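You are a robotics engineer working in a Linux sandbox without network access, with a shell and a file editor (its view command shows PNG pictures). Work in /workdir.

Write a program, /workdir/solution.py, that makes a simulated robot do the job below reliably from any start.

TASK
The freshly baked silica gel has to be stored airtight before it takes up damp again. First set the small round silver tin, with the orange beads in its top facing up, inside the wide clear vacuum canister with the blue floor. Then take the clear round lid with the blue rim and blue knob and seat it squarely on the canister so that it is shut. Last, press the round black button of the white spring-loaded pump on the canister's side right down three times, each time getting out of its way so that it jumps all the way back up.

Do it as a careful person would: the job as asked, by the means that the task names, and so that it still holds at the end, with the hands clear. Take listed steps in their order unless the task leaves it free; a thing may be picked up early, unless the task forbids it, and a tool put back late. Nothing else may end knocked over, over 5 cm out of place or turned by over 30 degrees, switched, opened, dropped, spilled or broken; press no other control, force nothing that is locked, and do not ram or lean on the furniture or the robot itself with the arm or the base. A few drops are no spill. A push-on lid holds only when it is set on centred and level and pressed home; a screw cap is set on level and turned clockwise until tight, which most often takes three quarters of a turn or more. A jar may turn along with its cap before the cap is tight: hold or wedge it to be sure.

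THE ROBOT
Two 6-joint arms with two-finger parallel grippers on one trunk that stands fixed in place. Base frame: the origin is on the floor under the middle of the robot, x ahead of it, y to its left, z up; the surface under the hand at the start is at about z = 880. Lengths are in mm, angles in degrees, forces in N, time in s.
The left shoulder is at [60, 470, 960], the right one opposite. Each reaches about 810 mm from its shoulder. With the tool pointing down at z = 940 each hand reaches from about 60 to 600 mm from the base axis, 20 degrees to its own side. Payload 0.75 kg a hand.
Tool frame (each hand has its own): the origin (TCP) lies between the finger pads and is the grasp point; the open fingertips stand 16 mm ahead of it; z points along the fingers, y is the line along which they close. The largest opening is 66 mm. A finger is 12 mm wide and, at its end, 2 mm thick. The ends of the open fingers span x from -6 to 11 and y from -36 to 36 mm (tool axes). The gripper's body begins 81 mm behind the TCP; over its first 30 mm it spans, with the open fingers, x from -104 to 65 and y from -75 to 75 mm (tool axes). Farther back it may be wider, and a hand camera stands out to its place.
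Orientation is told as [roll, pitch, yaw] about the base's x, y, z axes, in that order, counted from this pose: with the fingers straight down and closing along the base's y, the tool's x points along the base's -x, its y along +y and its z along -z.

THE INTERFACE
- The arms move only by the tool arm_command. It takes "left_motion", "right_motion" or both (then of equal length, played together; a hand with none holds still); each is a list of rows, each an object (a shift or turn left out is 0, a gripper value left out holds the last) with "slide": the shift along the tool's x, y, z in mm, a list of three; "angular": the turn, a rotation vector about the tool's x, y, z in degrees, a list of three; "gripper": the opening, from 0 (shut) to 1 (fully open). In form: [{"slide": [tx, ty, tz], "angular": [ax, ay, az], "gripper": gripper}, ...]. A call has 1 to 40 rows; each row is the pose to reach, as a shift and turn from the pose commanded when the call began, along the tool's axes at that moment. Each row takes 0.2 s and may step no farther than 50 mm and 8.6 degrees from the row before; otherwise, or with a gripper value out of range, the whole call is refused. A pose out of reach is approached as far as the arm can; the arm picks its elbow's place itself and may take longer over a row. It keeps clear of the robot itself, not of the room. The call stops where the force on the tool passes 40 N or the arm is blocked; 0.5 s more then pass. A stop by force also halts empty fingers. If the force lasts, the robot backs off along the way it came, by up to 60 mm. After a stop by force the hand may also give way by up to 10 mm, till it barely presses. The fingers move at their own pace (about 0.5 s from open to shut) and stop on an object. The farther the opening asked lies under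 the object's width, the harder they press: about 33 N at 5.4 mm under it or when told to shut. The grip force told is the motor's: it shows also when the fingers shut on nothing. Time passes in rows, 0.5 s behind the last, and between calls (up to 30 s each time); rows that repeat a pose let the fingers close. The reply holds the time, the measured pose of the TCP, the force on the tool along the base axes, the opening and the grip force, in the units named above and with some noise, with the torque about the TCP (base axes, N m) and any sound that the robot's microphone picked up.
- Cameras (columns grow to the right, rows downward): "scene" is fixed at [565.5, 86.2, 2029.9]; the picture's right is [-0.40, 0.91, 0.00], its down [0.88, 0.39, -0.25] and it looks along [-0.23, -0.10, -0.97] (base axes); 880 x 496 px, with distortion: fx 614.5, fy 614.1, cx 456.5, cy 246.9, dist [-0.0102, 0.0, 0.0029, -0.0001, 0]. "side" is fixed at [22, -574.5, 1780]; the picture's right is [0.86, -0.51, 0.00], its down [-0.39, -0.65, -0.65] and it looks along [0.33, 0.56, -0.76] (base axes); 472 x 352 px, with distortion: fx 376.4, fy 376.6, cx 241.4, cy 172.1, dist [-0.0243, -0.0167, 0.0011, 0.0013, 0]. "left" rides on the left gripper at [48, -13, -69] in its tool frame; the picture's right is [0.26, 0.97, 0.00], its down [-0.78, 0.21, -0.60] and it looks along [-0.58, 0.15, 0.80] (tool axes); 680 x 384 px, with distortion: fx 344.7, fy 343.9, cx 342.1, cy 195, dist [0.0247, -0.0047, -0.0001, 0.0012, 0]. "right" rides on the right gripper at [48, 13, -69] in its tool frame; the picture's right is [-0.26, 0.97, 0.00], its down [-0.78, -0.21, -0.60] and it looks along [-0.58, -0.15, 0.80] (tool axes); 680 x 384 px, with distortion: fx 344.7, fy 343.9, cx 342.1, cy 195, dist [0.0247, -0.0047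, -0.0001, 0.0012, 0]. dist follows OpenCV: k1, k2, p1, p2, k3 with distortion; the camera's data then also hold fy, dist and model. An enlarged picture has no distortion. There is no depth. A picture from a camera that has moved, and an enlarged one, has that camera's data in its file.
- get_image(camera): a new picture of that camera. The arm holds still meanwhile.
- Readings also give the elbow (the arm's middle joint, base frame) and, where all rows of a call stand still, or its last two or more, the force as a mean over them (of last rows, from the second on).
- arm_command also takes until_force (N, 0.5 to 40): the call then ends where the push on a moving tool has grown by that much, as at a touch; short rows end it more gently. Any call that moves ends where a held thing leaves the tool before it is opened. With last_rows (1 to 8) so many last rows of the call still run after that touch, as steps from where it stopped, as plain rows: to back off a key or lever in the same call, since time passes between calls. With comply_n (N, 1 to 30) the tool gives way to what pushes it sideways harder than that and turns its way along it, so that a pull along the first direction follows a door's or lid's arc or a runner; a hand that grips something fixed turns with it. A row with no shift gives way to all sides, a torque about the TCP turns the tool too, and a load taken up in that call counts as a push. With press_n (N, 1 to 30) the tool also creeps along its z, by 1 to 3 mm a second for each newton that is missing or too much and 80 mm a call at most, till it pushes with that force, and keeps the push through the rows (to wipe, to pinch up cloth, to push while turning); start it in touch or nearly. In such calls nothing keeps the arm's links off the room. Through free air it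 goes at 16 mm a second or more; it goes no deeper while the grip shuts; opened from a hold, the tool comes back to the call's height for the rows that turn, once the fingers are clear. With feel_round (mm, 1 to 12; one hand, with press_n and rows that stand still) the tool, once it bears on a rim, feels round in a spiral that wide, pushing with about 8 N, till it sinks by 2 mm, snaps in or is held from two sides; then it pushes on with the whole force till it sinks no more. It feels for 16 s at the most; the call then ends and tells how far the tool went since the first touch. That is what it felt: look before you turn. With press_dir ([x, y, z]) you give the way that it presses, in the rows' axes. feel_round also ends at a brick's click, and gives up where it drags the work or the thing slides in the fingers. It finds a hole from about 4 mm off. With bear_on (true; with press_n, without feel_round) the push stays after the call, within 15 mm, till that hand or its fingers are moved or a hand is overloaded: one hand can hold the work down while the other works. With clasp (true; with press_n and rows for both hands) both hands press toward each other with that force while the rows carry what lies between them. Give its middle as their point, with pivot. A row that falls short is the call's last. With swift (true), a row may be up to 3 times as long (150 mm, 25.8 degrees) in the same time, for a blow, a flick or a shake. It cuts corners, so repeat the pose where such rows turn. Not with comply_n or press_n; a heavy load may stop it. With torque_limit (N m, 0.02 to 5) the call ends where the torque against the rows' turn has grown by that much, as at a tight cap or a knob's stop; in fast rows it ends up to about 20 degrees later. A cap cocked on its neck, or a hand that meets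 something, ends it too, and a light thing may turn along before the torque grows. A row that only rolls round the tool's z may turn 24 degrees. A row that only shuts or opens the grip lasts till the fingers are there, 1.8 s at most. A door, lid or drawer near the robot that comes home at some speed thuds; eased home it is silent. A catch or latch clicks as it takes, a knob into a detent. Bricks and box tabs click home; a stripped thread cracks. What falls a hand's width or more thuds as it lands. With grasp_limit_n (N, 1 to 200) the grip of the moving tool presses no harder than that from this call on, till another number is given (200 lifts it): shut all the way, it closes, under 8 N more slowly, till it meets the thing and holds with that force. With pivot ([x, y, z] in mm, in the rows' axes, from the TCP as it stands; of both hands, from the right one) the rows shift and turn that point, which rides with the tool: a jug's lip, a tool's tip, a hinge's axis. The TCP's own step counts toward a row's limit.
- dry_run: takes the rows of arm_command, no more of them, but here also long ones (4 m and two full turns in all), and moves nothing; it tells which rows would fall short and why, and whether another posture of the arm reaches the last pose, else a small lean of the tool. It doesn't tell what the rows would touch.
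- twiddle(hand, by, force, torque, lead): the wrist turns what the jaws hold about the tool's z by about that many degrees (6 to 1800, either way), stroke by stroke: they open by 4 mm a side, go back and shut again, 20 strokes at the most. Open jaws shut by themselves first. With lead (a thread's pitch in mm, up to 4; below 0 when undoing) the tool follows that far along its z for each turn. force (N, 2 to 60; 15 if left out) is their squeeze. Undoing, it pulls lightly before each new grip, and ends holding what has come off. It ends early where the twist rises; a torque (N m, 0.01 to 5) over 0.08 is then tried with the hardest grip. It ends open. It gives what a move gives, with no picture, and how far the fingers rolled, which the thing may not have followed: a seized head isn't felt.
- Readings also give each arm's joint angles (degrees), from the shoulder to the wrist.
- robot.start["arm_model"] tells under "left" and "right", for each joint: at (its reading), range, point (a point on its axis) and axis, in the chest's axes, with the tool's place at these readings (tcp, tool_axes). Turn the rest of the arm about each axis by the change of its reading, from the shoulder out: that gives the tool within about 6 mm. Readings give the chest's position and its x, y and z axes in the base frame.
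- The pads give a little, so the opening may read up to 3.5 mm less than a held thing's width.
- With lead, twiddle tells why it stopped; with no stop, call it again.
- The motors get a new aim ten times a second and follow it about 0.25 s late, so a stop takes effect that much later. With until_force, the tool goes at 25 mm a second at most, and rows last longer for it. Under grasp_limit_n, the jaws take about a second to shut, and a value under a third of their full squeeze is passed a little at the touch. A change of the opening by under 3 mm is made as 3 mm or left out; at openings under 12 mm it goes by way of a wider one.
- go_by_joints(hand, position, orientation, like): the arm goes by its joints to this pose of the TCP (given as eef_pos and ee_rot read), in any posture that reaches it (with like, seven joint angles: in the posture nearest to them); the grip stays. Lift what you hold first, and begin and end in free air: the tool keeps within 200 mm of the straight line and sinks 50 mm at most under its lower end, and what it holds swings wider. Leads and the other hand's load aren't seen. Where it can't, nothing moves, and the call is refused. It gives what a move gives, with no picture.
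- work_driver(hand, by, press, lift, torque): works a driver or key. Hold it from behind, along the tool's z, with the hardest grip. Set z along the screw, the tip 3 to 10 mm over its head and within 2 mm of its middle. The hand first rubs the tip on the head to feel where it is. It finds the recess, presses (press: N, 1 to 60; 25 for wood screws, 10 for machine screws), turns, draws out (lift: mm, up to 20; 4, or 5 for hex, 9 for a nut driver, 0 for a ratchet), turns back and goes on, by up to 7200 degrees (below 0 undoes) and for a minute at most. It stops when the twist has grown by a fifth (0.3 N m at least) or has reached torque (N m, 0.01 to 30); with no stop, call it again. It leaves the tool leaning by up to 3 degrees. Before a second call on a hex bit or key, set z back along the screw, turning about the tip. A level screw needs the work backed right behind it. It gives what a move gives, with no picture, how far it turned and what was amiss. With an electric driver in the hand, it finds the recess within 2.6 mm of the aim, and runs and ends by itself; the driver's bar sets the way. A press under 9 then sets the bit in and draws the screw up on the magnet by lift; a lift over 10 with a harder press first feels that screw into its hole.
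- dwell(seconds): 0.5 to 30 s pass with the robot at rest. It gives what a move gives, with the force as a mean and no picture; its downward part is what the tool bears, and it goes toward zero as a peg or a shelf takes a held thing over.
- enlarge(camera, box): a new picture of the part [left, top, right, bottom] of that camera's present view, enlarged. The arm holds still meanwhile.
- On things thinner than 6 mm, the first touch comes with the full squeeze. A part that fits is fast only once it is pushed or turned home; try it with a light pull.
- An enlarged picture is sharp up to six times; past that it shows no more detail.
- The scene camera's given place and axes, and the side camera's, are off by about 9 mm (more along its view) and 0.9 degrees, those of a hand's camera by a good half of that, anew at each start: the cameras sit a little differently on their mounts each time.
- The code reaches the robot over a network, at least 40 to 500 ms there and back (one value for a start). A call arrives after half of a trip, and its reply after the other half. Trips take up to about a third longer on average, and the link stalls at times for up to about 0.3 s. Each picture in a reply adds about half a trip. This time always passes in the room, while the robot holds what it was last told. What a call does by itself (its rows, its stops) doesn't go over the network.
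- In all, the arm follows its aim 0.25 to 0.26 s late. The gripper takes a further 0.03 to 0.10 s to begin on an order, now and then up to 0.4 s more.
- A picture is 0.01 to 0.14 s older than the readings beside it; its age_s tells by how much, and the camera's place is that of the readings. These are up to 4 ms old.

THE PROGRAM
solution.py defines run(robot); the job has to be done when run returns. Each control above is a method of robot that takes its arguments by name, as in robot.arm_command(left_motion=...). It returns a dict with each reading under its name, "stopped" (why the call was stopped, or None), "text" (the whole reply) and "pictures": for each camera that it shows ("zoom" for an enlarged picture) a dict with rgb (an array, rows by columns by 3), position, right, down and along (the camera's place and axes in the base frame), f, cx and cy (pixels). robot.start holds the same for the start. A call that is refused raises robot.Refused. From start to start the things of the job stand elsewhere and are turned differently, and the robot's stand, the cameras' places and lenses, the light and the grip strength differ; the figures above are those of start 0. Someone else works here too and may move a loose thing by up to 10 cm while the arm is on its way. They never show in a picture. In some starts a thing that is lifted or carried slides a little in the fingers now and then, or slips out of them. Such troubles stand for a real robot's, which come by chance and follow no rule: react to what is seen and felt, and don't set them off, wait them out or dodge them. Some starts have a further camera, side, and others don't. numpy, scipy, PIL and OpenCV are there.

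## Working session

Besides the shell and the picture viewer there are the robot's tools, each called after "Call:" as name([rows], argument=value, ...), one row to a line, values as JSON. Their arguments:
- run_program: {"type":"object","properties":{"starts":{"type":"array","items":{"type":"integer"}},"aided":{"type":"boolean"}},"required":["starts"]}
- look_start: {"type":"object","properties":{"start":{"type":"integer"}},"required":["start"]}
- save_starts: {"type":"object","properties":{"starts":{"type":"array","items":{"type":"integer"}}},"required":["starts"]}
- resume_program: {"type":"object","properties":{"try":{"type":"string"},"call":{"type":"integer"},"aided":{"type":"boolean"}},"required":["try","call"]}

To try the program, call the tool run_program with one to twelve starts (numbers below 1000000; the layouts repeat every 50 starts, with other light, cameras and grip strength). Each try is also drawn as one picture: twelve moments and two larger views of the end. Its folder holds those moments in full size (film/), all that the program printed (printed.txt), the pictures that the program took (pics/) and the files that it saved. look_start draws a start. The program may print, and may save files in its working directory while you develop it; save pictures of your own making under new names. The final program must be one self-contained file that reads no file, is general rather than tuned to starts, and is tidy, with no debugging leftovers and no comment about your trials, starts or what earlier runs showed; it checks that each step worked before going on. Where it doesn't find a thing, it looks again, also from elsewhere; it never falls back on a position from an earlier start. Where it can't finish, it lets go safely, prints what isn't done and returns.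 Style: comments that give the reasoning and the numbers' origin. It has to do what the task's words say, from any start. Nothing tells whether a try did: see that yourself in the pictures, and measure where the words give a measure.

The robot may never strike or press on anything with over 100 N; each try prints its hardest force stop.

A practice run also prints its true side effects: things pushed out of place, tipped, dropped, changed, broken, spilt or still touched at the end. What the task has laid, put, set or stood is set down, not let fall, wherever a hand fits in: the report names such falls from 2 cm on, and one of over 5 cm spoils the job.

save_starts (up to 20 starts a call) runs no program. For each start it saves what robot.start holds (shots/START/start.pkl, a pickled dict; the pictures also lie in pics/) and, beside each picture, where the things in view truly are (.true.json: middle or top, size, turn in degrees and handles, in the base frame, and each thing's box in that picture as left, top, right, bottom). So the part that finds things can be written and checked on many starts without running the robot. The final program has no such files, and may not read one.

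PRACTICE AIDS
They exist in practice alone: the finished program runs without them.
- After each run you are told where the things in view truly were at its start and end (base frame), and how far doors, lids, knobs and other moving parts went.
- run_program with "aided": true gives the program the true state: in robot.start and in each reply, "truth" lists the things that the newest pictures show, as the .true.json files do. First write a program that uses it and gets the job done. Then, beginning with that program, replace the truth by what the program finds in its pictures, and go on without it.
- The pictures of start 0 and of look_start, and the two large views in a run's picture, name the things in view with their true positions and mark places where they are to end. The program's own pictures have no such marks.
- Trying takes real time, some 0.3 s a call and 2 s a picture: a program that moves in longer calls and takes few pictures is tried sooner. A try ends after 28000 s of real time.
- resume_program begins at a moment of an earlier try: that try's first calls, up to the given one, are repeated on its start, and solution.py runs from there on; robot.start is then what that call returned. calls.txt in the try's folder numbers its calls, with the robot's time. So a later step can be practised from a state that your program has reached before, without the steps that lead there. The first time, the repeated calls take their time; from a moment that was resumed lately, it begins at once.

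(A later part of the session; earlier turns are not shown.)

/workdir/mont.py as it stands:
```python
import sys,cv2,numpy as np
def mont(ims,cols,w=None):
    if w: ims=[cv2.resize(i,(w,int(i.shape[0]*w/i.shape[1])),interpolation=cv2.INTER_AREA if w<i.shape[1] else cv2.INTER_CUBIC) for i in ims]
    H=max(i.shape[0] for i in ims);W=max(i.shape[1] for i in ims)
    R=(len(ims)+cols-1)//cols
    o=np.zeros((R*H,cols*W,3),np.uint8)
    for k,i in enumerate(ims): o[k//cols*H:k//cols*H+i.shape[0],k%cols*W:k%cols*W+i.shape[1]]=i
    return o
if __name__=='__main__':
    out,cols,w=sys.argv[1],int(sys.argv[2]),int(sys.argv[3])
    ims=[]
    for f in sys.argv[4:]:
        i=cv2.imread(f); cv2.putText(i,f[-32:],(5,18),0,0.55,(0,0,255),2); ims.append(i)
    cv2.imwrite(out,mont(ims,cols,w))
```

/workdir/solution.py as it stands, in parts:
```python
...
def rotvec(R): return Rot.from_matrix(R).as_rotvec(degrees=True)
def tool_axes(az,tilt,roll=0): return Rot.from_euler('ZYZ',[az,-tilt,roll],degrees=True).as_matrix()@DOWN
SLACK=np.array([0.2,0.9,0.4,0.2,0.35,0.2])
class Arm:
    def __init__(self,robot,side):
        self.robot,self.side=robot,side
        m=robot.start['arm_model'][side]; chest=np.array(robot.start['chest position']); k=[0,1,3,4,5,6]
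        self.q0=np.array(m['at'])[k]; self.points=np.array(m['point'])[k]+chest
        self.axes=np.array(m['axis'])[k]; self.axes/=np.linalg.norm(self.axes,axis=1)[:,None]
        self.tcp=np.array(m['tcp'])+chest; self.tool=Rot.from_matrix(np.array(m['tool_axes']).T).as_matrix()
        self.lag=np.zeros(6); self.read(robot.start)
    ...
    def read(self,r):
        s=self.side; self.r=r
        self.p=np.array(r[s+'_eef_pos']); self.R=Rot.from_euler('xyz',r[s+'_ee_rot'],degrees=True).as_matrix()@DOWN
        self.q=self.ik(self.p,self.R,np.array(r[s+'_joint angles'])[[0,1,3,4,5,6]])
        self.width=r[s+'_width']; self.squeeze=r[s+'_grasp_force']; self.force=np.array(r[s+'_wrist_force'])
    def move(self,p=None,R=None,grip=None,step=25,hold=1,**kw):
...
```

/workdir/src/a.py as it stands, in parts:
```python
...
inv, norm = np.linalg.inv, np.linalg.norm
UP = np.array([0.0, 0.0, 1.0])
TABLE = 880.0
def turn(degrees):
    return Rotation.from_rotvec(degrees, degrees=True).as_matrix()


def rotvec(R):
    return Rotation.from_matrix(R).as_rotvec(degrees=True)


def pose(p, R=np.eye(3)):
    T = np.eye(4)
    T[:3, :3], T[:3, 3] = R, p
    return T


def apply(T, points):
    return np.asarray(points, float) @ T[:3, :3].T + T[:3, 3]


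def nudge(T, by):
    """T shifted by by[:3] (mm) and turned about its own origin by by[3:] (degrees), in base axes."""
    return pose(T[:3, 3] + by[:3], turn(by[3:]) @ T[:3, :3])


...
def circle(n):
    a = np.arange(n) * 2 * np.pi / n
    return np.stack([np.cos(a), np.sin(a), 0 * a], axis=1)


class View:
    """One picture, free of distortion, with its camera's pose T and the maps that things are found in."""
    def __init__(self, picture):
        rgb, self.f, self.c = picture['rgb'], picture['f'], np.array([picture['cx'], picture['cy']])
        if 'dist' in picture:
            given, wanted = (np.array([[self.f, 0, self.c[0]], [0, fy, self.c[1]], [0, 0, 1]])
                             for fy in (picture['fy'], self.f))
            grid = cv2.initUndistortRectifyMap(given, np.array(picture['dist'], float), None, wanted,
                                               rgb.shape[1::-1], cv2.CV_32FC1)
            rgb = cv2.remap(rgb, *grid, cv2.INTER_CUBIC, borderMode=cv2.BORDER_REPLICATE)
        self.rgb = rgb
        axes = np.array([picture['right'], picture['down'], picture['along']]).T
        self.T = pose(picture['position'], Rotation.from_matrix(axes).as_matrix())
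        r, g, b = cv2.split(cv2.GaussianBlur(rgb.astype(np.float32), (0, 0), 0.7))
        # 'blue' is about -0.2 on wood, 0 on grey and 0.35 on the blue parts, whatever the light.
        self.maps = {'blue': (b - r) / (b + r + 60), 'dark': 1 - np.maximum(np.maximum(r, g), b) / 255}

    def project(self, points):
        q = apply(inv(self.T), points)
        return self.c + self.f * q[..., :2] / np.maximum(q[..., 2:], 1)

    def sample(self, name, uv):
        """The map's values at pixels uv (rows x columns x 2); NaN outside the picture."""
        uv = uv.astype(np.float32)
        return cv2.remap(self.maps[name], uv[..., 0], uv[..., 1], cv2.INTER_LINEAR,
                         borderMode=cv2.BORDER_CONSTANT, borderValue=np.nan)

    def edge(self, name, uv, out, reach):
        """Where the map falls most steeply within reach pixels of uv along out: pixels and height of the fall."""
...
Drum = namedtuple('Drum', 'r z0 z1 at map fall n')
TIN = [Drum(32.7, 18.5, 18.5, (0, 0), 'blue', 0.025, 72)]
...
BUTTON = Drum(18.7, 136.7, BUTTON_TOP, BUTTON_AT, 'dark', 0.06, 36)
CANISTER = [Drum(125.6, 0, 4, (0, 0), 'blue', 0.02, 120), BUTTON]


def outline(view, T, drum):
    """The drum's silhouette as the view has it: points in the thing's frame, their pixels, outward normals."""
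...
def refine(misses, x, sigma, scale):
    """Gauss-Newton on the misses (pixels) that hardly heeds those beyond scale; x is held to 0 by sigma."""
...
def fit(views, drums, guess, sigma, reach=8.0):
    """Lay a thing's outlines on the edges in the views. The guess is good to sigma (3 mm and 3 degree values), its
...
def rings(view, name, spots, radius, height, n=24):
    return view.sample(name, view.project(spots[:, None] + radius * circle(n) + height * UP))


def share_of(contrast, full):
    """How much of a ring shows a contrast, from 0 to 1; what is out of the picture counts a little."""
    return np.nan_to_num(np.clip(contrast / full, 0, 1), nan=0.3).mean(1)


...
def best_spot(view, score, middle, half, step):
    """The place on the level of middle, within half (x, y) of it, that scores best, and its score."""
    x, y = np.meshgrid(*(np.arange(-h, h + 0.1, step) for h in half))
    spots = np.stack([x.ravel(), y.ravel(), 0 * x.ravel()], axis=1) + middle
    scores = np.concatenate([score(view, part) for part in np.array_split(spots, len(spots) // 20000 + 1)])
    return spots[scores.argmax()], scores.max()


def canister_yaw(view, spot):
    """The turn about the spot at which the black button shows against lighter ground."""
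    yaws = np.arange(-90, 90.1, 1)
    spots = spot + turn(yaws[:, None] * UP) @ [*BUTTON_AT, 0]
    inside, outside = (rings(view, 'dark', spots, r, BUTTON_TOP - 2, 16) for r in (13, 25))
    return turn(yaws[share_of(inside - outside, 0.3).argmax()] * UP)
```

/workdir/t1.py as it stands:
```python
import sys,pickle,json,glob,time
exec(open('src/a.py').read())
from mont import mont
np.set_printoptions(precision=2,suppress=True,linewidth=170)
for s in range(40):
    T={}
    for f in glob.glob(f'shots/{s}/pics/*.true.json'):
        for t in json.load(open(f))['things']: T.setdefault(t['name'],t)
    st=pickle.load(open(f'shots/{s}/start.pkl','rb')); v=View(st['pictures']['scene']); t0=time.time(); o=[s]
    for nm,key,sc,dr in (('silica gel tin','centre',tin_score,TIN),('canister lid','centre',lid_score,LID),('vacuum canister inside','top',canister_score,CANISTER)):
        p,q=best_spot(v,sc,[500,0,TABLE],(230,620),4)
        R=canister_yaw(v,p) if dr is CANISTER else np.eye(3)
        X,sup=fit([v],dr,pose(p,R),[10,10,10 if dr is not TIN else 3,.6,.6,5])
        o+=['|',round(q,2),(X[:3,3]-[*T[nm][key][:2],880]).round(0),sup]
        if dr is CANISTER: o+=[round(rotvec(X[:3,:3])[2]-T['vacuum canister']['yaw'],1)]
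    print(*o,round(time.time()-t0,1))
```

```bash
cd /workdir && python3 - <<'EOF'
s=open('src/a.py').read()
s=s.replace("""        self.maps = {'blue': (b - r) / (b + r + 60), 'dark': 1 - np.maximum(np.maximum(r, g), b) / 255}
""","""        blue = (b - r) / (b + r + 60)
        self.maps = {'blue': blue, 'red': -blue, 'dark': 1 - np.maximum(np.maximum(r, g), b) / 255}
""")
s=s.replace("""CANISTER = [Drum(125.6, 0, 4, (0, 0), 'blue', 0.02, 120), BUTTON]
""","""VALVE = Drum(11, 42, 46, (55, -150), 'red', 0.1, 24)
CANISTER = [Drum(125.4, 0, 85, (0, 0), 'blue', 0.012, 120), BUTTON, VALVE]
""")
s=s[:s.index("def canister_yaw")]+'''def pump_side(view, spot):
    """The canister's pose near the spot: where its black button and its red valve on blue show best."""
    x, y, yaw = (a.ravel() for a in np.meshgrid(*[np.arange(-20, 21, 4.0)] * 2, np.arange(-180, 180, 1.5)))
    spots, turns = spot + np.stack([x, y, 0 * x], axis=1), turn(yaw[:, None] * UP)
    inside, outside = (rings(view, 'dark', spots + turns @ [*BUTTON.at, 0], r, BUTTON.z1, 8) for r in (13, 25))
    score = share_of(inside - outside, 0.3)
    inside, outside = (rings(view, 'blue', spots + turns @ [*VALVE.at, 0], r, VALVE.z1, 8) for r in (7, 16))
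    score += share_of(np.minimum(outside, -inside), 0.2)
    return pose(spots[score.argmax()], turns[score.argmax()])
'''
open('src/a.py','w').write(s)
EOF
cat > src/b.py <<'EOF'


DOWN = np.diag([-1.0, 1.0, -1.0])  # the tool's axes at roll = pitch = yaw = 0
JOINTS = [0, 1, 3, 4, 5, 6]  # of the seven that are told, the third is a dummy


def tool_axes(azimuth, tilt):
    """Fingers pointing down, tilted by tilt towards azimuth, closing level; the hand camera is underneath."""
    return Rotation.from_euler('ZY', [azimuth, -tilt], degrees=True).as_matrix() @ DOWN


def finger_edges(width):
    """Points on the outline of both fingers as the hand camera sees it, and the outline's direction (tool axes)."""
    corners = np.array([[13.87, 14.82, -14], [7.69, 2.22, 16], [7.69, -0.08, 16], [-2.06, -0.08, 16],
                        [-16.44, 3.9, -24]])
    points, directions = [], []
    for side in (1, -1):
        c = (corners + [0, width / 2, 0]) * [1, side, 1]
        for a, b, t in ((c[0], c[1], np.linspace(0.2, 0.95, 16)), (c[2], c[3], np.linspace(0.25, 0.8, 8)),
                        (c[3], c[4], np.linspace(0.05, 0.8, 16))):
            points.append(a + t[:, None] * (b - a))
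            directions.append(np.tile(side * (b - a) / norm(b - a), (len(t), 1)))
    return np.concatenate(points), np.concatenate(directions)


class Arm:
    """One arm, moved in straight lines to poses of its own readings."""

    def __init__(self, robot, side):
        self.robot, self.side = robot, side
        model, chest = robot.start['arm_model'][side], np.array(robot.start['chest position'])
        self.zero, self.pivots = np.array(model['at'])[JOINTS], np.array(model['point'])[JOINTS] + chest
        self.axes = np.array(model['axis'])[JOINTS]
        self.axes /= norm(self.axes, axis=1)[:, None]
        self.tool = pose(model['tcp'] + chest, Rotation.from_matrix(np.array(model['tool_axes']).T).as_matrix())
        self.shoulder = self.pivots[1]
        self.read(robot.start)
        self.command, self.lag, self.bias = self.T, np.zeros(6), np.zeros(6)
        # The hand camera in the tool's axes, as the interface gives it.
        s = 1 if side == 'right' else -1
        axes = [[-0.256 * s, -0.776, -0.577], [0.967, -0.205 * s, -0.153 * s], [0, -0.597, 0.803]]
        self.mount = pose([47.7, 12.7 * s, -68.6], Rotation.from_matrix(axes).as_matrix())

    def forward(self, q):
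        """The tool's pose at joint angles q, and the Jacobian."""
        T, axes, pivots = np.eye(4), [], []
        for axis, pivot, R in zip(self.axes, self.pivots, turn(self.axes * (q - self.zero)[:, None])):
            axes.append(T[:3, :3] @ axis)
            pivots.append(apply(T, pivot))
            T = T @ pose(pivot - R @ pivot, R)
        T = T @ self.tool
        return T, np.vstack([np.cross(axes, T[:3, 3] - pivots).T, np.transpose(axes)])

    def joints(self, goal, q):
        """The joint angles near q that bring the tool to goal, or as near to it as they can."""
        weight = np.array([1, 1, 1, 200, 200, 200])  # a turn counts by what it moves 200 mm away
        for _ in range(40):
            T, J = self.forward(q)
            error = weight * np.r_[goal[:3, 3] - T[:3, 3], np.radians(rotvec(goal[:3, :3] @ T[:3, :3].T))]
            if norm(error) < 0.02:
                break
            J = J * weight[:, None]
            q = q + np.clip(np.degrees(np.linalg.solve(J.T @ J + 9 * np.eye(6), J.T @ error)), -10, 10)
            q[2] = max(q[2], 10)  # the elbow never goes through its straight pose
        return q

    def read(self, reply):
        told = lambda name: np.array(reply[f'{self.side}_{name}'])
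        self.T = pose(told('eef_pos'), Rotation.from_euler('xyz', told('ee_rot'), degrees=True).as_matrix() @ DOWN)
        self.q = self.joints(self.T, told('joint angles')[JOINTS])
        self.width, self.force = float(told('width')), told('wrist_force')

    def slack(self, q):
        """How far each joint rests behind its command through friction (degrees); the shoulder's grows with reach."""
        wrist = apply(self.forward(q)[0], [0, 0, -200])
        return np.array([0.15, 0.45 + 0.0014 * norm((wrist - self.shoulder)[:2]), 0.4, 0.1, 0.2, 0.1])

    def send(self, commands, grip=None, **options):
        rows = [inv(self.command) @ T for T in commands]
        rows = [{'slide': T[:3, 3].tolist(), 'angular': rotvec(T[:3, :3]).tolist()} for T in rows]
        if grip is not None:
            rows[0]['gripper'] = grip
        reply = self.robot.arm_command(**{f'{self.side}_motion': rows}, **options)
        self.read(reply)
        self.command = self.forward(self.q + self.lag + self.bias)[0] if reply['stopped'] else commands[-1]
        return reply

    def move(self, goal, step=25.0, touching=False, **options):
        """Go to goal by step mm a row. Each joint is commanded ahead by its slack, in the way that it turns. What is
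        left over after a move in free air is the sag under the load, and is allowed for in the next."""
        start, turning = self.T, rotvec(goal[:3, :3] @ self.T[:3, :3].T)
        way = np.r_[goal[:3, 3] - start[:3, 3], turning]
        count = int(np.clip(np.ceil(max(norm(way[:3]) / step, norm(turning) / 5)), 1, 30))
        q, commands = self.q, [self.command]
        for k in range(1, count + 1):
            before, q = q, self.joints(nudge(start, way * k / count), q)
            slack = self.slack(q)
            self.lag = np.clip(self.lag + (q - before) * slack / 0.04, -slack, slack)
            last, T = commands[-1], self.forward(q + self.lag + self.bias)[0]
            jump = np.r_[T[:3, 3] - last[:3, 3], rotvec(T[:3, :3] @ last[:3, :3].T)]
            parts = int(max(norm(jump[:3]) / 48, norm(jump[3:]) / 8)) + 1  # a row may take 50 mm and 8.6 degrees
            commands += [nudge(last, jump * (i + 1) / parts) for i in range(parts)]
        reply = self.send(commands[1:] + commands[-1:], **options)
        if not touching and not reply['stopped']:
            self.bias = self.bias + q - self.q
        log(self.side, 'to', goal[:3, 3], 'err', self.T[:3, 3] - goal[:3, 3], rotvec(self.T[:3, :3] @ goal[:3, :3].T), 'bias', self.bias, 'F', self.force, 'w', self.width, reply['stopped'])
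        return reply

    def grip(self, width, **options):
        reply = self.send([self.command] * 4, grip=width / 66, **options)
        log(self.side, 'grip', width, self.width, reply[self.side + '_grasp_force'], self.T[:3, 3], self.force, reply['stopped'])

    def look(self):
        reply = self.robot.get_image(camera=self.side)
        TRUTH[:] = reply.get('truth', [])
        view = View(reply['pictures'][self.side])
        view.T = self.T @ self.mount
        return view

    def calibrate(self):
        """Find where the camera really sits from the outline of the open fingers; needs a bright ground."""
        view, (points, directions) = self.look(), finger_edges(self.width)

        def seen(x):
            view.T = nudge(self.mount, x)
            return view.project(points), view.project(points + directions) - view.project(points)

        out = seen(np.zeros(6))[1][:, ::-1] * [-1, 1]
        out /= norm(out, axis=1)[:, None]
        shifts = np.mgrid[-12:13:1.5, -12:13:1.5, -12:13:3].reshape(3, -1).T
        uv = view.project(points - shifts[:, None])
        contrast = np.nansum(view.sample('dark', uv - 4 * out) - view.sample('dark', uv + 4 * out), axis=1)
        x = np.r_[shifts[contrast.argmax()], 0, 0, 0]
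        for reach in (8, 5, 3, 2):
            hit, fall = view.edge('dark', seen(x)[0], out, reach)
            misses = lambda x: ((seen(x)[0] - hit) * out).sum(1)[fall > 0.08]
            x = refine(misses, x, np.array([10, 10, 10, 1, 1, 1.0]), reach / 3)
        found = np.sum(np.abs(misses(x)) < 1) / len(points)
        log(self.side, 'mount', x, found)
        if found > 0.6:
            self.mount = nudge(self.mount, x)
        return found > 0.6
EOF
cat > src/dbg.py <<'EOF'


import pickle
np.set_printoptions(precision=1, suppress=True, linewidth=200)
TRUTH = []
_LOG = []
def log(*a):
    if not _LOG: _LOG.append(open('log.txt', 'w'))
    _LOG[0].write(' '.join(str(round(x, 2)) if isinstance(x, float) else np.array2string(x, precision=2 if np.abs(x).max(initial=0) < 1.01 else 1) if isinstance(x, np.ndarray) else str(x) for x in a) + '\n'); _LOG[0].flush()
_N = [0]
def show(view, T, drums, tag):
    im = view.rgb[..., ::-1].copy()
    for d in drums:
        for u in outline(view, T, d)[1]:
            if np.abs(u).max() < 5000: cv2.circle(im, (int(u[0] * 8), int(u[1] * 8)), 6, (0, 0, 255), -1, cv2.LINE_AA, 3)
    _N[0] += 1
    cv2.imwrite(f'fit_{_N[0]:02d}_{tag}.jpg', im)
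    pickle.dump((view.rgb, view.f, view.c, view.T, T), open(f'fit_{_N[0]:02d}_{tag}.pkl', 'wb'))
def true(name):
    for t in TRUTH:
        if t['name'] == name: return {k: t[k] for k in ('centre', 'top', 'tilt', 'yaw', 'now') if k in t}
EOF
cat > exp.py <<'EOF'


def run(robot):
    R, L = Arm(robot, 'right'), Arm(robot, 'left')
    v = View(robot.start['pictures']['scene'])
    p, q = best_spot(v, tin_score, [500, 0, TABLE], (230, 620), 4)
    az = np.degrees(np.arctan2(*(p - R.shoulder)[1::-1])); A = tool_axes(az, 35); fw = turn(az * UP)[:, 0]
    R.move(pose(p - 60 * fw + 120 * UP, A), step=35)
    R.calibrate()
    v = R.look()
    p, q = best_spot(v, tin_score, p, (130, 130), 3); log('coarse', p, q)
    tin, sup = fit([v], TIN, pose(p), [10, 10, 10, 3, 3, 3]); show(v, tin, TIN, 'tin'); log('tin', tin[:3, 3], rotvec(tin[:3, :3]), sup, true('silica gel tin'))
    def at(back, up):
        B = tin[:3, :3] @ A
        return pose(apply(tin, -back * fw + (up + 13) * UP) - B @ [2.8, 0, 16], B)
    for back, up in ((50, 45), (50, 10), (45, 0), (45, 0), (20, 0), (0, 0)):
        R.move(at(back, up), step=12)
        v = R.look()
        tin, sup = fit([v], TIN, tin, [3, 3, 3, 1, 1, 1], 5); show(v, tin, TIN, 'tin'); log('tin', tin[:3, 3], rotvec(tin[:3, :3]), sup, true('silica gel tin'))
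    R.grip(0)
    v = R.look(); tin, sup = fit([v], TIN, tin, [3, 3, 3, 1, 1, 1], 5); show(v, tin, TIN, 'tin'); log('tin', tin[:3, 3], rotvec(tin[:3, :3]), sup, true('silica gel tin'))
    held = inv(R.T) @ tin
    R.move(nudge(R.T, np.array([0, 0, 160, 0, 0, 0])))
    v = R.look(); tin, sup = fit([v], TIN, R.T @ held, [3, 3, 3, 1, 1, 1], 5); show(v, tin, TIN, 'tin'); log('tin', tin[:3, 3], rotvec(tin[:3, :3]), sup, true('silica gel tin'))
EOF
cat src/a.py src/b.py src/dbg.py exp.py > solution.py
sed -i 's/R=canister_yaw(v,p) if dr is CANISTER else np.eye(3)/G=pump_side(v,p) if dr is CANISTER else pose(p)/; s/fit(\[v\],dr,pose(p,R)/fit([v],dr,G/' t1.py; python3 t1.py | cut -d'|' -f1,3,4
```

```text
0 | 1.0 [ 0. 10. 14.] [0.76 1.  ] | 0.77 [-1.  7. -7.] [0.96 0.31 0.33] 0.2 0.9
1 | 1.0 [-13. -17.  -6.] [1. 1.] | 0.85 [ -9. -17. -11.] [0.62 1.   1.  ] 0.5 0.9
2 | 0.81 [17. -2. 14.] [0.75 1.  ] | 0.77 [19. -7. -3.] [0.56 1.   0.96] 0.2 0.9
3 | 1.0 [ 12. -11.  -5.] [1. 1.] | 0.79 [ 12. -11.  -7.] [0.75 1.   1.  ] -0.7 1.0
4 | 1.0 [-2.  6. 12.] [1. 1.] | 0.87 [ -5.   2. -11.] [0.63 1.   1.  ] -0.2 1.0
5 | 0.82 [ 3. -7. -6.] [0.75 1.  ] | 0.72 [ 7. -6. -4.] [0.63 0.89 1.  ] 0.3 0.9
6 | 0.88 [ -1. -15.  -6.] [0.85 1.  ] | 0.75 [ -2. -15. -14.] [0.6 1.  1. ] -0.6 0.9
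7 | 0.99 [13. 30. 10.] [1. 1.] | 0.86 [12. 27.  2.] [0.71 0.86 1.  ] -0.3 0.9
8 | 1.0 [10. 10. 18.] [1. 1.] | 0.62 [ 9.  8. 14.] [0.66 1.   1.  ] 0.8 1.0
9 | 1.0 [-9. -2. -6.] [1. 1.] | 0.87 [-10.  -4. -33.] [0.74 1.   1.  ] -0.1 0.9
10 | 1.0 [  8. -12.  -6.] [1. 1.] | 0.68 [  9. -12. -12.] [0.54 1.   1.  ] -0.3 0.9
11 | 1.0 [-6.  9. -6.] [1. 1.] | 0.78 [ -5.   8. -14.] [0.71 1.   1.  ] 0.6 0.9
12 | 1.0 [21.  1.  0.] [1. 1.] | 0.84 [17. -1. -3.] [0.75 0.97 1.  ] -0.8 0.9
13 | 1.0 [10.  5.  9.] [1. 1.] | 0.71 [12.  4.  6.] [0.66 1.   1.  ] -0.2 0.8
14 | 1.0 [  6. -13.   1.] [1. 1.] | 0.8 [  6. -14.   3.] [0.75 1.   1.  ] 0.2 0.9
15 | 1.0 [13. -7. 12.] [1. 1.] | 0.74 [12. -8. 10.] [0.68 1.   1.  ] -0.6 0.8
16 | 1.0 [-13.  -1.  -3.] [1. 1.] | 0.79 [-12.  -1.  -8.] [0.66 1.   1.  ] 0.6 0.8
17 | 0.9 [-11.  -9.   1.] [0.91 1.  ] | 0.81 [ -7. -10.  -4.] [0.68 0.86 1.  ] 0.7 0.8
18 | 1.0 [  7. -30.  -4.] [1. 1.] | 0.78 [  8. -30. -19.] [0.65 1.   1.  ] -0.2 0.8
19 | 0.9 [10.  8. -6.] [0.88 1.  ] | 0.72 [  8.   7. -16.] [0.66 1.   1.  ] -0.2 0.8
20 | 0.82 [23. 21.  2.] [0.75 1.  ] | 0.86 [ 20.  18. -10.] [0.47 1.   1.  ] 0.5 0.8
21 | 1.0 [ -5. -13.  -9.] [1. 1.] | 0.89 [ -2. -15. -26.] [0.48 1.   1.  ] -0.6 0.9
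22 | 1.0 [ 9. -5. -2.] [1. 1.] | 0.87 [  7.  -7. -11.] [0.65 1.   1.  ] -0.4 0.9
23 | 1.0 [ 2. -0.  2.] [1. 1.] | 0.84 [ 5. -1. -4.] [0.8 1.  1. ] 0.3 0.9
24 | 1.0 [-13.  12.  -1.] [1. 1.] | 0.91 [-11.  11. -13.] [0.63 1.   1.  ] 0.3 0.9
25 | 1.0 [-5.  7. -1.] [1. 1.] | 0.82 [-6.  5. -4.] [0.77 0.94 1.  ] -0.2 0.9
26 | 0.93 [-8. -0. 13.] [0.93 1.  ] | 0.7 [-7. -1. 10.] [0.63 1.   1.  ] 0.3 0.9
27 | 1.0 [-3. -9. -3.] [1. 1.] | 0.84 [ -2. -10.  -7.] [0.77 0.97 1.  ] 0.1 0.9
28 | 1.0 [24.  4. -0.] [1. 1.] | 0.92 [24.  3. -9.] [0.53 1.   1.  ] 0.1 0.9
29 | 1.0 [-3. 10. -4.] [1. 1.] | 0.76 [-4. 10. -8.] [0.62 0.78 1.  ] -0.3 0.9
30 | 1.0 [ 3.  3. -6.] [1. 1.] | 0.76 [ -1.   2. -13.] [0.65 1.   1.  ] -1.2 0.9
31 | 1.0 [-7. -3. -4.] [1. 1.] | 0.77 [-10.  -4.  -6.] [0.79 1.   1.  ] -0.8 1.0
32 | 1.0 [-4. -0. -3.] [1. 1.] | 0.77 [-1. -3.  1.] [0.67 0.56 1.  ] 0.9 0.9
33 | 0.79 [-3.  3. 18.] [0.72 1.  ] | 0.79 [-3.  3. 16.] [0.68 1.   1.  ] 0.0 0.8
34 | 1.0 [ -7. -15.  -7.] [1. 1.] | 0.65 [-12. -17.  -8.] [0.72 1.   1.  ] -1.5 0.9
35 | 1.0 [-5.  2.  8.] [1. 1.] | 0.77 [-9.  1.  5.] [0.67 1.   1.  ] -0.5 0.9
36 | 1.0 [20. -4.  7.] [1. 1.] | 0.8 [21. -5.  1.] [0.67 1.   1.  ] 0.2 0.9
37 | 1.0 [ 9. 21. -1.] [1. 1.] | 0.87 [  6.  20. -10.] [0.72 0.97 1.  ] -0.6 0.9
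38 | 1.0 [-17.  24.   1.] [1. 1.] | 0.71 [-13.  22.  -9.] [0.47 0.81 1.  ] 0.7 0.9
39 | 1.0 [19.  9. -3.] [1. 1.] | 0.81 [19.  8. -6.] [0.72 0.92 1.  ] -0.3 0.9
```

Call:
run_program(starts=[0], aided=true)

```text
start 0: the program ran to its end; ended at 20 s after 19 calls; force stops 0; side effects: none; picture: runs/010_start0/film.png
truly, at the start (base frame, mm): silica gel tin middle [356.0, -266.0, 891.0], turned 155.0 degrees; vacuum canister inside top [490.0, 60.0, 886.0], turned 0.0 degrees; canister lid middle [450.0, 350.0, 898.0], turned 90.0 degrees; vacuum canister middle [490.0, 37.0, 922.0], turned 0.0 degrees; vacuum pump middle [440.0, -90.0, 1014.0], slid to -0.0 (shut 0.0, open 45.0); glue dauber middle [610.0, -480.0, 928.0], turned -90.0 degrees; filament spool middle [710.0, -499.0, 1169.0], turned -180.0 degrees; spiral vase middle [620.0, -350.0, 940.0], turned -43.0 degrees; star knob middle [618.0, 502.0, 897.0], turned 68.0 degrees; star knob middle [620.0, 441.0, 897.0], turned 36.0 degrees; star knob middle [619.0, 377.0, 897.0], turned 31.0 degrees; glue tin middle [610.0, -570.0, 885.0], turned 90.0 degrees; parts tray middle [650.0, 440.0, 889.0], turned -90.0 degrees; plate sponge middle [605.0, 670.0, 894.0]
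truly, at the end (base frame, mm): silica gel tin middle [359.0, -205.0, 891.0], turned 153.0 degrees; vacuum canister inside top [490.0, 60.0, 886.0], turned 0.0 degrees; canister lid middle [450.0, 350.0, 898.0], turned 90.0 degrees; vacuum canister middle [490.0, 37.0, 922.0], turned 0.0 degrees; vacuum pump middle [440.0, -90.0, 1014.0], slid to -0.0 (shut 0.0, open 45.0); air valve middle [545.0, -90.0, 922.0], slid to -0.0 (shut 0.0, open 2.0); spiral vase middle [620.0, -350.0, 940.0], turned -43.0 degrees; printed gear middle [623.0, -232.0, 893.0], turned -35.0 degrees; printed gear middle [623.0, -170.0, 893.0], turned 75.0 degrees; assembly bench drawer three middle [485.0, -184.0, 764.0], slid to 0.0 (shut 0.0, open 380.0); printed gear middle [623.0, -108.0, 893.0], turned 162.0 degrees; glue dauber middle [610.0, -480.0, 928.0], turned -90.0 degrees; parts tray middle [655.0, -170.0, 889.0], turned -90.0 degrees; printed gear middle [686.0, -235.0, 893.0], turned 105.0 degrees; printed gear middle [687.0, -170.0, 893.0], turned -78.0 degrees; spiral vase middle [720.0, -340.0, 940.0], turned -77.0 degrees
truly, parts that move: vacuum pump slides from 0 (shut) to 45 (open) mm: -0 at the start, -0 to -0 on the way, -0 at the end; assembly bench drawer three slides from 0 (shut) to 380 (open) mm: 0 at the start, 0 to 0 on the way, 0 at the end; air valve slides from 0 (shut) to 2 (open) mm: -0 at the start, -0 to -0 on the way, -0 at the end
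```

```bash
cd /workdir && cat runs/010_start0/log.txt && python3 mont.py v/a.png 3 640 runs/010_start0/fit_*.jpg
```

```text
right to [ 304.5 -302.  1000. ] err [ 0.6 -0.4 -4.4] [-0.59  0.57 -0.2 ] bias [-0.06 -0.75 -0.08  0.45  0.03 -0.47] F [ 1.  -0.7  7.2] w 66.0 None
right mount [ 0.1 -2.8 -9.   0.2 -0.2  0.1] 0.99
coarse [ 362. -266.  880.] 0.86875
tin [ 356.8 -265.2  880.1] [ 0.84 -0.88 -0.  ] [0.79] {'centre': [356.0, -266.0, 891.0], 'tilt': 0, 'yaw': 155.0}
right to [ 308.8 -298.5  951.6] err [ 0.7 -1.5  1.3] [-0.3  -0.33  0.24] bias [ 0.22 -0.49 -0.02  0.55 -0.19  0.12] F [ 1.1 -1.1  9.3] w 66.0 None
tin [ 356.8 -265.2  880.1] [ 0.84 -0.88 -0.  ] [0.] {'centre': [357.0, -207.0, 891.0], 'tilt': 0, 'yaw': 154.0}
right to [ 309.3 -298.   916.6] err [-1.1  0.9  1. ] [ 0.34 -0.13 -0.29] bias [-0.2 -0.1 -0.2  1.5 -0.  -1.5] F [-0.1  0.8  8.3] w 66.0 None
tin [ 356.8 -265.2  880.1] [ 0.84 -0.88 -0.  ] [0.] {'centre': [357.0, -207.0, 891.0], 'tilt': 0, 'yaw': 154.0}
right to [ 313.6 -295.   906.7] err [ 0.5 -1.2 -0.5] [-0.02  0.11 -0.01] bias [ 0.21 -0.21 -0.23  0.27 -0.07  0.01] F [-5.3 -1.5  4.4] w 66.0 None
tin [ 356.5 -263.3  884.8] [ 1.1 -0.8  0. ] [0.06] {'centre': [357.0, -207.0, 891.0], 'tilt': 0, 'yaw': 154.0}
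right to [ 313.3 -293.1  911.3] err [-0.4  0.9  1.3] [-0.07 -0.04 -0.05] bias [-0.2 -0.  -0.1  1.6 -0.4 -1.6] F [  1.4  -1.3 -13.1] w 66.0 None
tin [ 356.3 -262.7  885.3] [ 1.1 -0.7  0. ] [0.07] {'centre': [357.0, -207.0, 891.0], 'tilt': 0, 'yaw': 154.0}
right to [ 333.8 -278.4  912.5] err [ 0.  -0.5 -1.5] [-0.24 -0.11  0.29] bias [-0.1 -0.2 -0.2  1.6 -0.1 -1.1] F [-9.5 -5.3  1.5] w 66.0 None
tin [ 355.6 -261.4  887.1] [ 1.1 -0.8  0. ] [0.07] {'centre': [357.0, -207.0, 891.0], 'tilt': 0, 'yaw': 154.0}
right to [ 349.5 -265.9  914.7] err [-0.65  0.77 -0.17] [0.25 0.23 0.  ] bias [-0.14 -0.25 -0.21  0.49 -0.14 -0.29] F [-11.   -5.9  -1.4] w 66.0 None
tin [ 353.2 -258.8  886.4] [ 1.1 -0.6  0. ] [0.04] {'centre': [359.0, -205.0, 891.0], 'tilt': 0, 'yaw': 153.0}
right grip 0 0.0 23.6 [ 349.5 -265.1  913.7] [-7.5 -6.4 -1.7] None
tin [ 353.4 -258.6  886.8] [ 1.2 -0.6  0. ] [0.04] {'centre': [359.0, -205.0, 891.0], 'tilt': 0, 'yaw': 153.0}
right to [ 349.5 -265.1 1073.7] err [ 0.2  0.3 -0.3] [0.02 0.26 0.02] bias [-0.05 -0.42 -0.06  0.24 -0.32 -0.14] F [ 2.2 -0.5 -9.5] w 0.0 None
tin [ 354.6 -256.7 1047.2] [ 0.87 -0.46  0.02] [0.12] {'centre': [359.0, -205.0, 891.0], 'tilt': 0, 'yaw': 153.0}
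```

View /workdir/v/a.png

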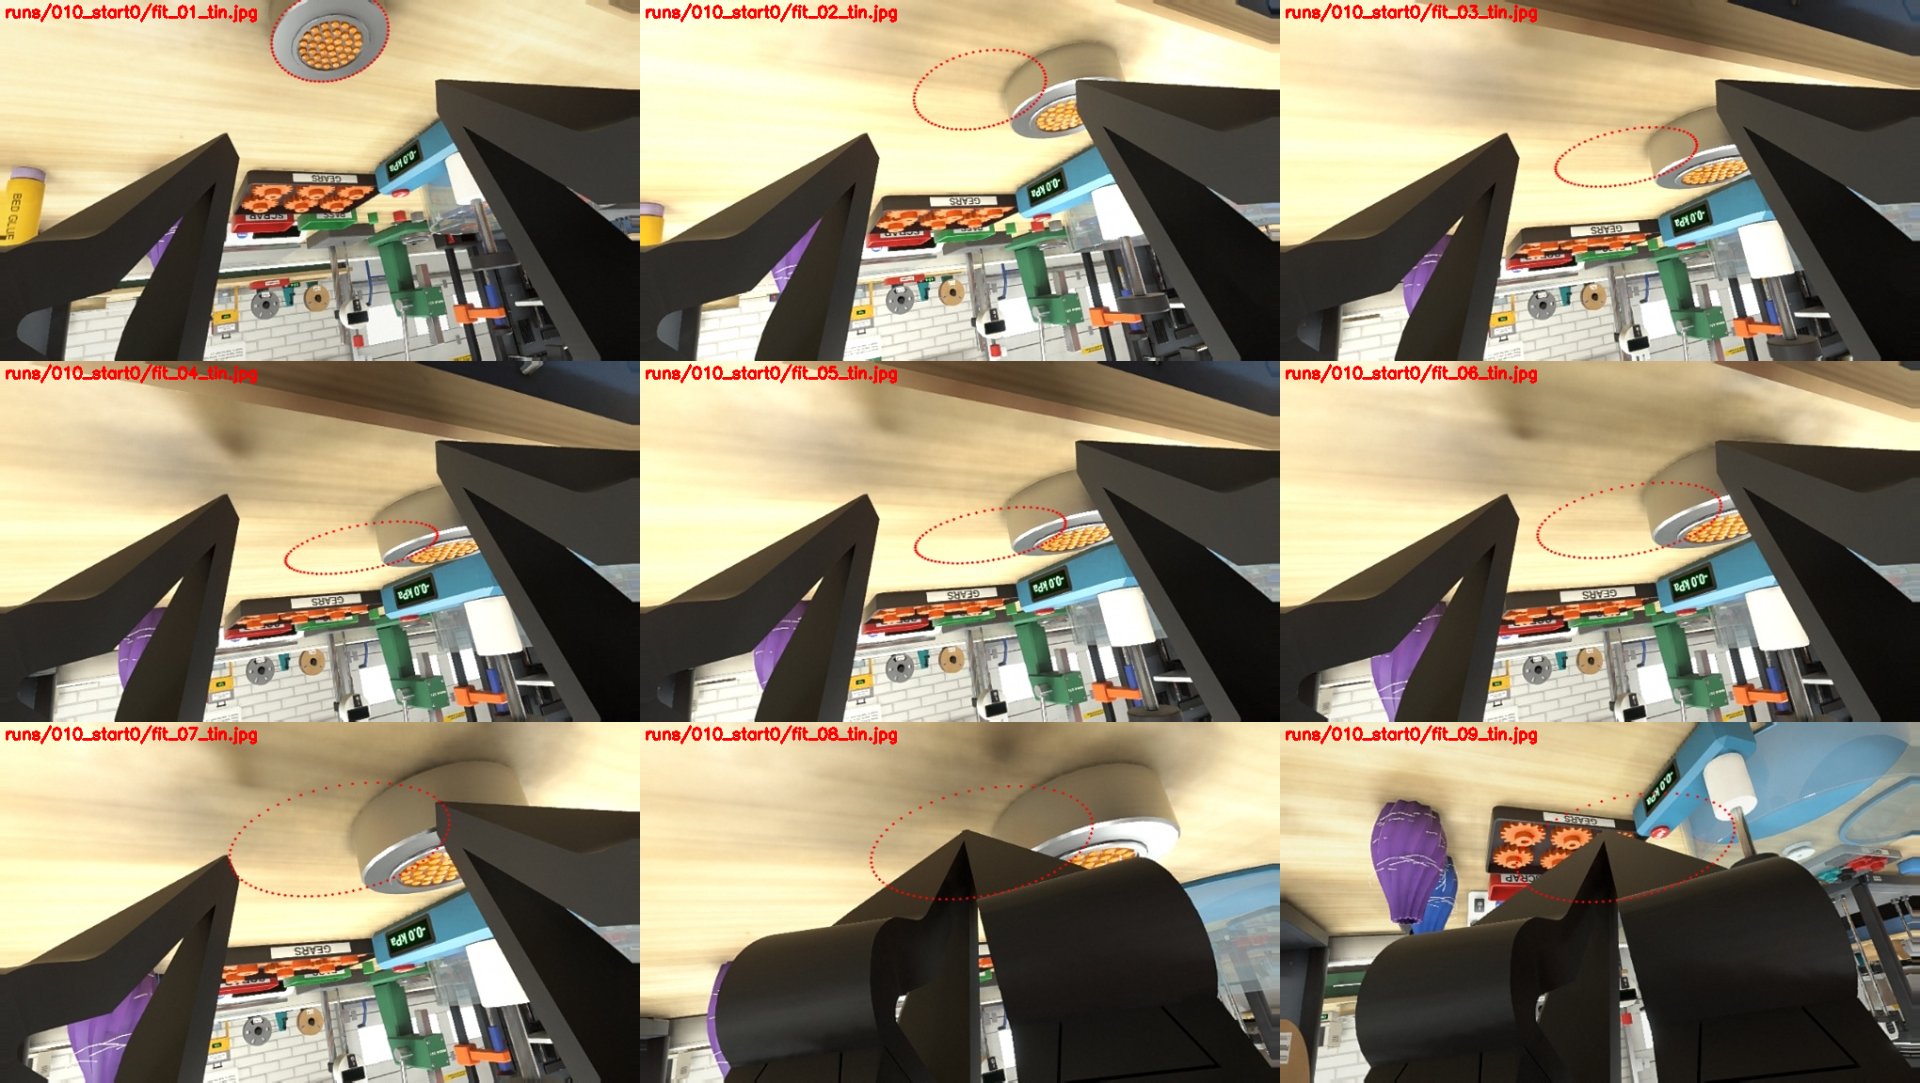

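```bash
cd /workdir && python3 - <<'EOF'
s=open('src/b.py').read()
s=s.replace("""        reply = self.robot.arm_command(**{f'{self.side}_motion': rows}, **options)
        self.read(reply)
""","""        reply = self.robot.arm_command(**{f'{self.side}_motion': rows}, **options)
        q0 = self.q
        self.read(reply)
        JLOG.append((self.side, q0, self.joints(commands[-1], self.q), self.q, self.force, reply['stopped'])); pickle.dump(JLOG, open('jlog.pkl', 'wb'))
""")
open('src/b.py','w').write(s)
EOF
echo "JLOG = []" >> src/dbg.py
cat > exp.py <<'EOF'


def run(robot):
    R, L = Arm(robot, 'right'), Arm(robot, 'left')
    for attempt in range(3):
        v = View(robot.get_image(camera='scene')['pictures']['scene'])
        p, q = best_spot(v, tin_score, [500, 0, TABLE], (230, 620), 4); log('scene', p, q)
        az = np.degrees(np.arctan2(*(p - R.shoulder)[1::-1])); A = tool_axes(az, 35); fw = turn(az * UP)[:, 0]
        R.move(pose(p - 85 * fw + 120 * UP, A), step=35)
        if attempt == 0: R.calibrate()
        v = R.look()
        p, q = best_spot(v, tin_score, p, (130, 130), 3); log('coarse', p, q)
        tin, sup = fit([v], TIN, pose(p), [10, 10, 10, 3, 3, 3]); show(v, tin, TIN, 'tin'); log('tin', tin[:3, 3], rotvec(tin[:3, :3]), sup, true('silica gel tin'))
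        def at(back, up):
            B = tin[:3, :3] @ A
            return pose(apply(tin, -back * fw + (up + 13) * UP) - B @ [2.8, 0, 16], B)
        for back, up in ((50, 45), (45, 0), (25, 0), (0, 0)):
            R.move(at(back, up), step=12)
            v = R.look()
            tin, sup = fit([v], TIN, tin, [3, 3, 3, 1, 1, 1], 5); show(v, tin, TIN, 'tin'); log('tin', tin[:3, 3], rotvec(tin[:3, :3]), sup, true('silica gel tin'), apply(inv(R.T), tin[:3, 3]))
            if sup[0] < 0.4: break
        else: break
        R.move(nudge(R.T, np.r_[-60 * fw + 120 * UP, 0, 0, 0]))
    R.grip(0)
    v = R.look(); tin, sup = fit([v], TIN, tin, [3, 3, 3, 1, 1, 1], 5); show(v, tin, TIN, 'tin'); log('tin', tin[:3, 3], rotvec(tin[:3, :3]), sup, true('silica gel tin'))
    held = inv(R.T) @ tin
    R.move(nudge(R.T, np.array([0, 0, 160, 0, 0, 0])))
    v = R.look(); tin, sup = fit([v], TIN, R.T @ held, [3, 3, 3, 1, 1, 1], 5); show(v, tin, TIN, 'tin'); log('tin', tin[:3, 3], rotvec(tin[:3, :3]), sup, true('silica gel tin'))
EOF
cat src/a.py src/b.py src/dbg.py exp.py > solution.py
```

```text
(no output)
```

Call:
run_program(starts=[0,2], aided=true)

```text
start 0: the program ran to its end; ended at 17 s after 16 calls; force stops 0; side effects: fresh gel is still touched; picture: runs/011_start0/film.png
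truly, at the start (base frame, mm): silica gel tin middle [356.0, -266.0, 891.0], turned 155.0 degrees; vacuum canister inside top [490.0, 60.0, 886.0], turned 0.0 degrees; canister lid middle [450.0, 350.0, 898.0], turned 90.0 degrees; vacuum canister middle [490.0, 37.0, 922.0], turned 0.0 degrees; vacuum pump middle [440.0, -90.0, 1014.0], slid to -0.0 (shut 0.0, open 45.0); glue dauber middle [610.0, -480.0, 928.0], turned -90.0 degrees; filament spool middle [710.0, -499.0, 1169.0], turned -180.0 degrees; spiral vase middle [620.0, -350.0, 940.0], turned -43.0 degrees; star knob middle [618.0, 502.0, 897.0], turned 68.0 degrees; star knob middle [620.0, 441.0, 897.0], turned 36.0 degrees; star knob middle [619.0, 377.0, 897.0], turned 31.0 degrees; glue tin middle [610.0, -570.0, 885.0], turned 90.0 degrees; parts tray middle [650.0, 440.0, 889.0], turned -90.0 degrees; plate sponge middle [605.0, 670.0, 894.0]
truly, at the end (base frame, mm): silica gel tin middle [354.0, -263.0, 1048.0], turned 157.0 degrees; vacuum canister inside top [490.0, 60.0, 886.0], turned 0.0 degrees; canister lid middle [450.0, 350.0, 898.0], turned 90.0 degrees; vacuum canister middle [490.0, 37.0, 922.0], turned 0.0 degrees; vacuum pump middle [440.0, -90.0, 1014.0], slid to -0.0 (shut 0.0, open 45.0); air valve middle [545.0, -90.0, 922.0], slid to -0.0 (shut 0.0, open 2.0); spiral vase middle [620.0, -350.0, 940.0], turned -43.0 degrees; printed gear middle [623.0, -232.0, 893.0], turned -35.0 degrees; printed gear middle [623.0, -170.0, 893.0], turned 75.0 degrees; assembly bench drawer three middle [485.0, -184.0, 764.0], slid to 0.0 (shut 0.0, open 380.0); printed gear middle [623.0, -108.0, 893.0], turned 162.0 degrees; glue dauber middle [610.0, -480.0, 928.0], turned -90.0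 degrees; parts tray middle [655.0, -170.0, 889.0], turned -90.0 degrees; printed gear middle [686.0, -235.0, 893.0], turned 105.0 degrees; printed gear middle [687.0, -170.0, 893.0], turned -78.0 degrees; spiral vase middle [720.0, -340.0, 940.0], turned -77.0 degrees
truly, parts that move: vacuum pump slides from 0 (shut) to 45 (open) mm: -0 at the start, -0 to -0 on the way, -0 at the end; assembly bench drawer three slides from 0 (shut) to 380 (open) mm: 0 at the start, 0 to 0 on the way, 0 at the end; air valve slides from 0 (shut) to 2 (open) mm: -0 at the start, -0 to -0 on the way, -0 at the end

start 2: the program ran to its end; ended at 25 s after 24 calls; force stops 0; side effects: fresh gel is still touched; picture: runs/011_start2/film.png
truly, at the start (base frame, mm): silica gel tin middle [503.0, -224.0, 891.0], turned -75.0 degrees; vacuum canister inside top [490.0, 10.0, 886.0], turned 0.0 degrees; canister lid middle [450.0, 300.0, 898.0], turned 90.0 degrees; vacuum canister middle [490.0, -13.0, 922.0], turned 0.0 degrees; vacuum pump middle [440.0, -140.0, 1014.0], slid to -0.0 (shut 0.0, open 45.0); air valve middle [545.0, -140.0, 922.0], slid to -0.0 (shut 0.0, open 2.0); star knob middle [618.0, 452.0, 897.0], turned 68.0 degrees; star knob middle [620.0, 391.0, 897.0], turned 36.0 degrees; plate sponge middle [605.0, 620.0, 894.0]; star knob middle [619.0, 327.0, 897.0], turned 31.0 degrees
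truly, at the end (base frame, mm): silica gel tin middle [453.0, -269.0, 1049.0], turned -71.0 degrees; vacuum canister inside top [490.0, 10.0, 886.0], turned 0.0 degrees; canister lid middle [450.0, 300.0, 898.0], turned 90.0 degrees; vacuum canister middle [490.0, -13.0, 922.0], turned 0.0 degrees; vacuum pump middle [440.0, -140.0, 1014.0], slid to -0.0 (shut 0.0, open 45.0); air valve middle [545.0, -140.0, 922.0], slid to -0.0 (shut 0.0, open 2.0); printed gear middle [623.0, -282.0, 893.0], turned -35.0 degrees; printed gear middle [623.0, -220.0, 893.0], turned 75.0 degrees; spiral vase middle [620.0, -400.0, 940.0], turned -43.0 degrees; printed gear middle [623.0, -158.0, 893.0], turned 162.0 degrees; parts tray middle [655.0, -220.0, 889.0], turned -90.0 degrees; printed gear middle [686.0, -285.0, 893.0], turned 105.0 degrees; printed gear middle [687.0, -220.0, 893.0], turned -78.0 degrees; printed gear middle [688.0, -159.0, 893.0], turned 28.0 degrees; spiral vase middle [720.0, -390.0, 940.0], turned -77.0 degrees; glue dauber middle [610.0, -530.0, 928.0], turned -90.0 degrees
truly, parts that move: vacuum pump slides from 0 (shut) to 45 (open) mm: -0 at the start, -0 to -0 on the way, -0 at the end; air valve slides from 0 (shut) to 2 (open) mm: -0 at the start, -0 to -0 on the way, -0 at the end; assembly bench drawer three slides from 0 (shut) to 380 (open) mm: 0 at the start, 0 to 0 on the way, 0 at the end
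```

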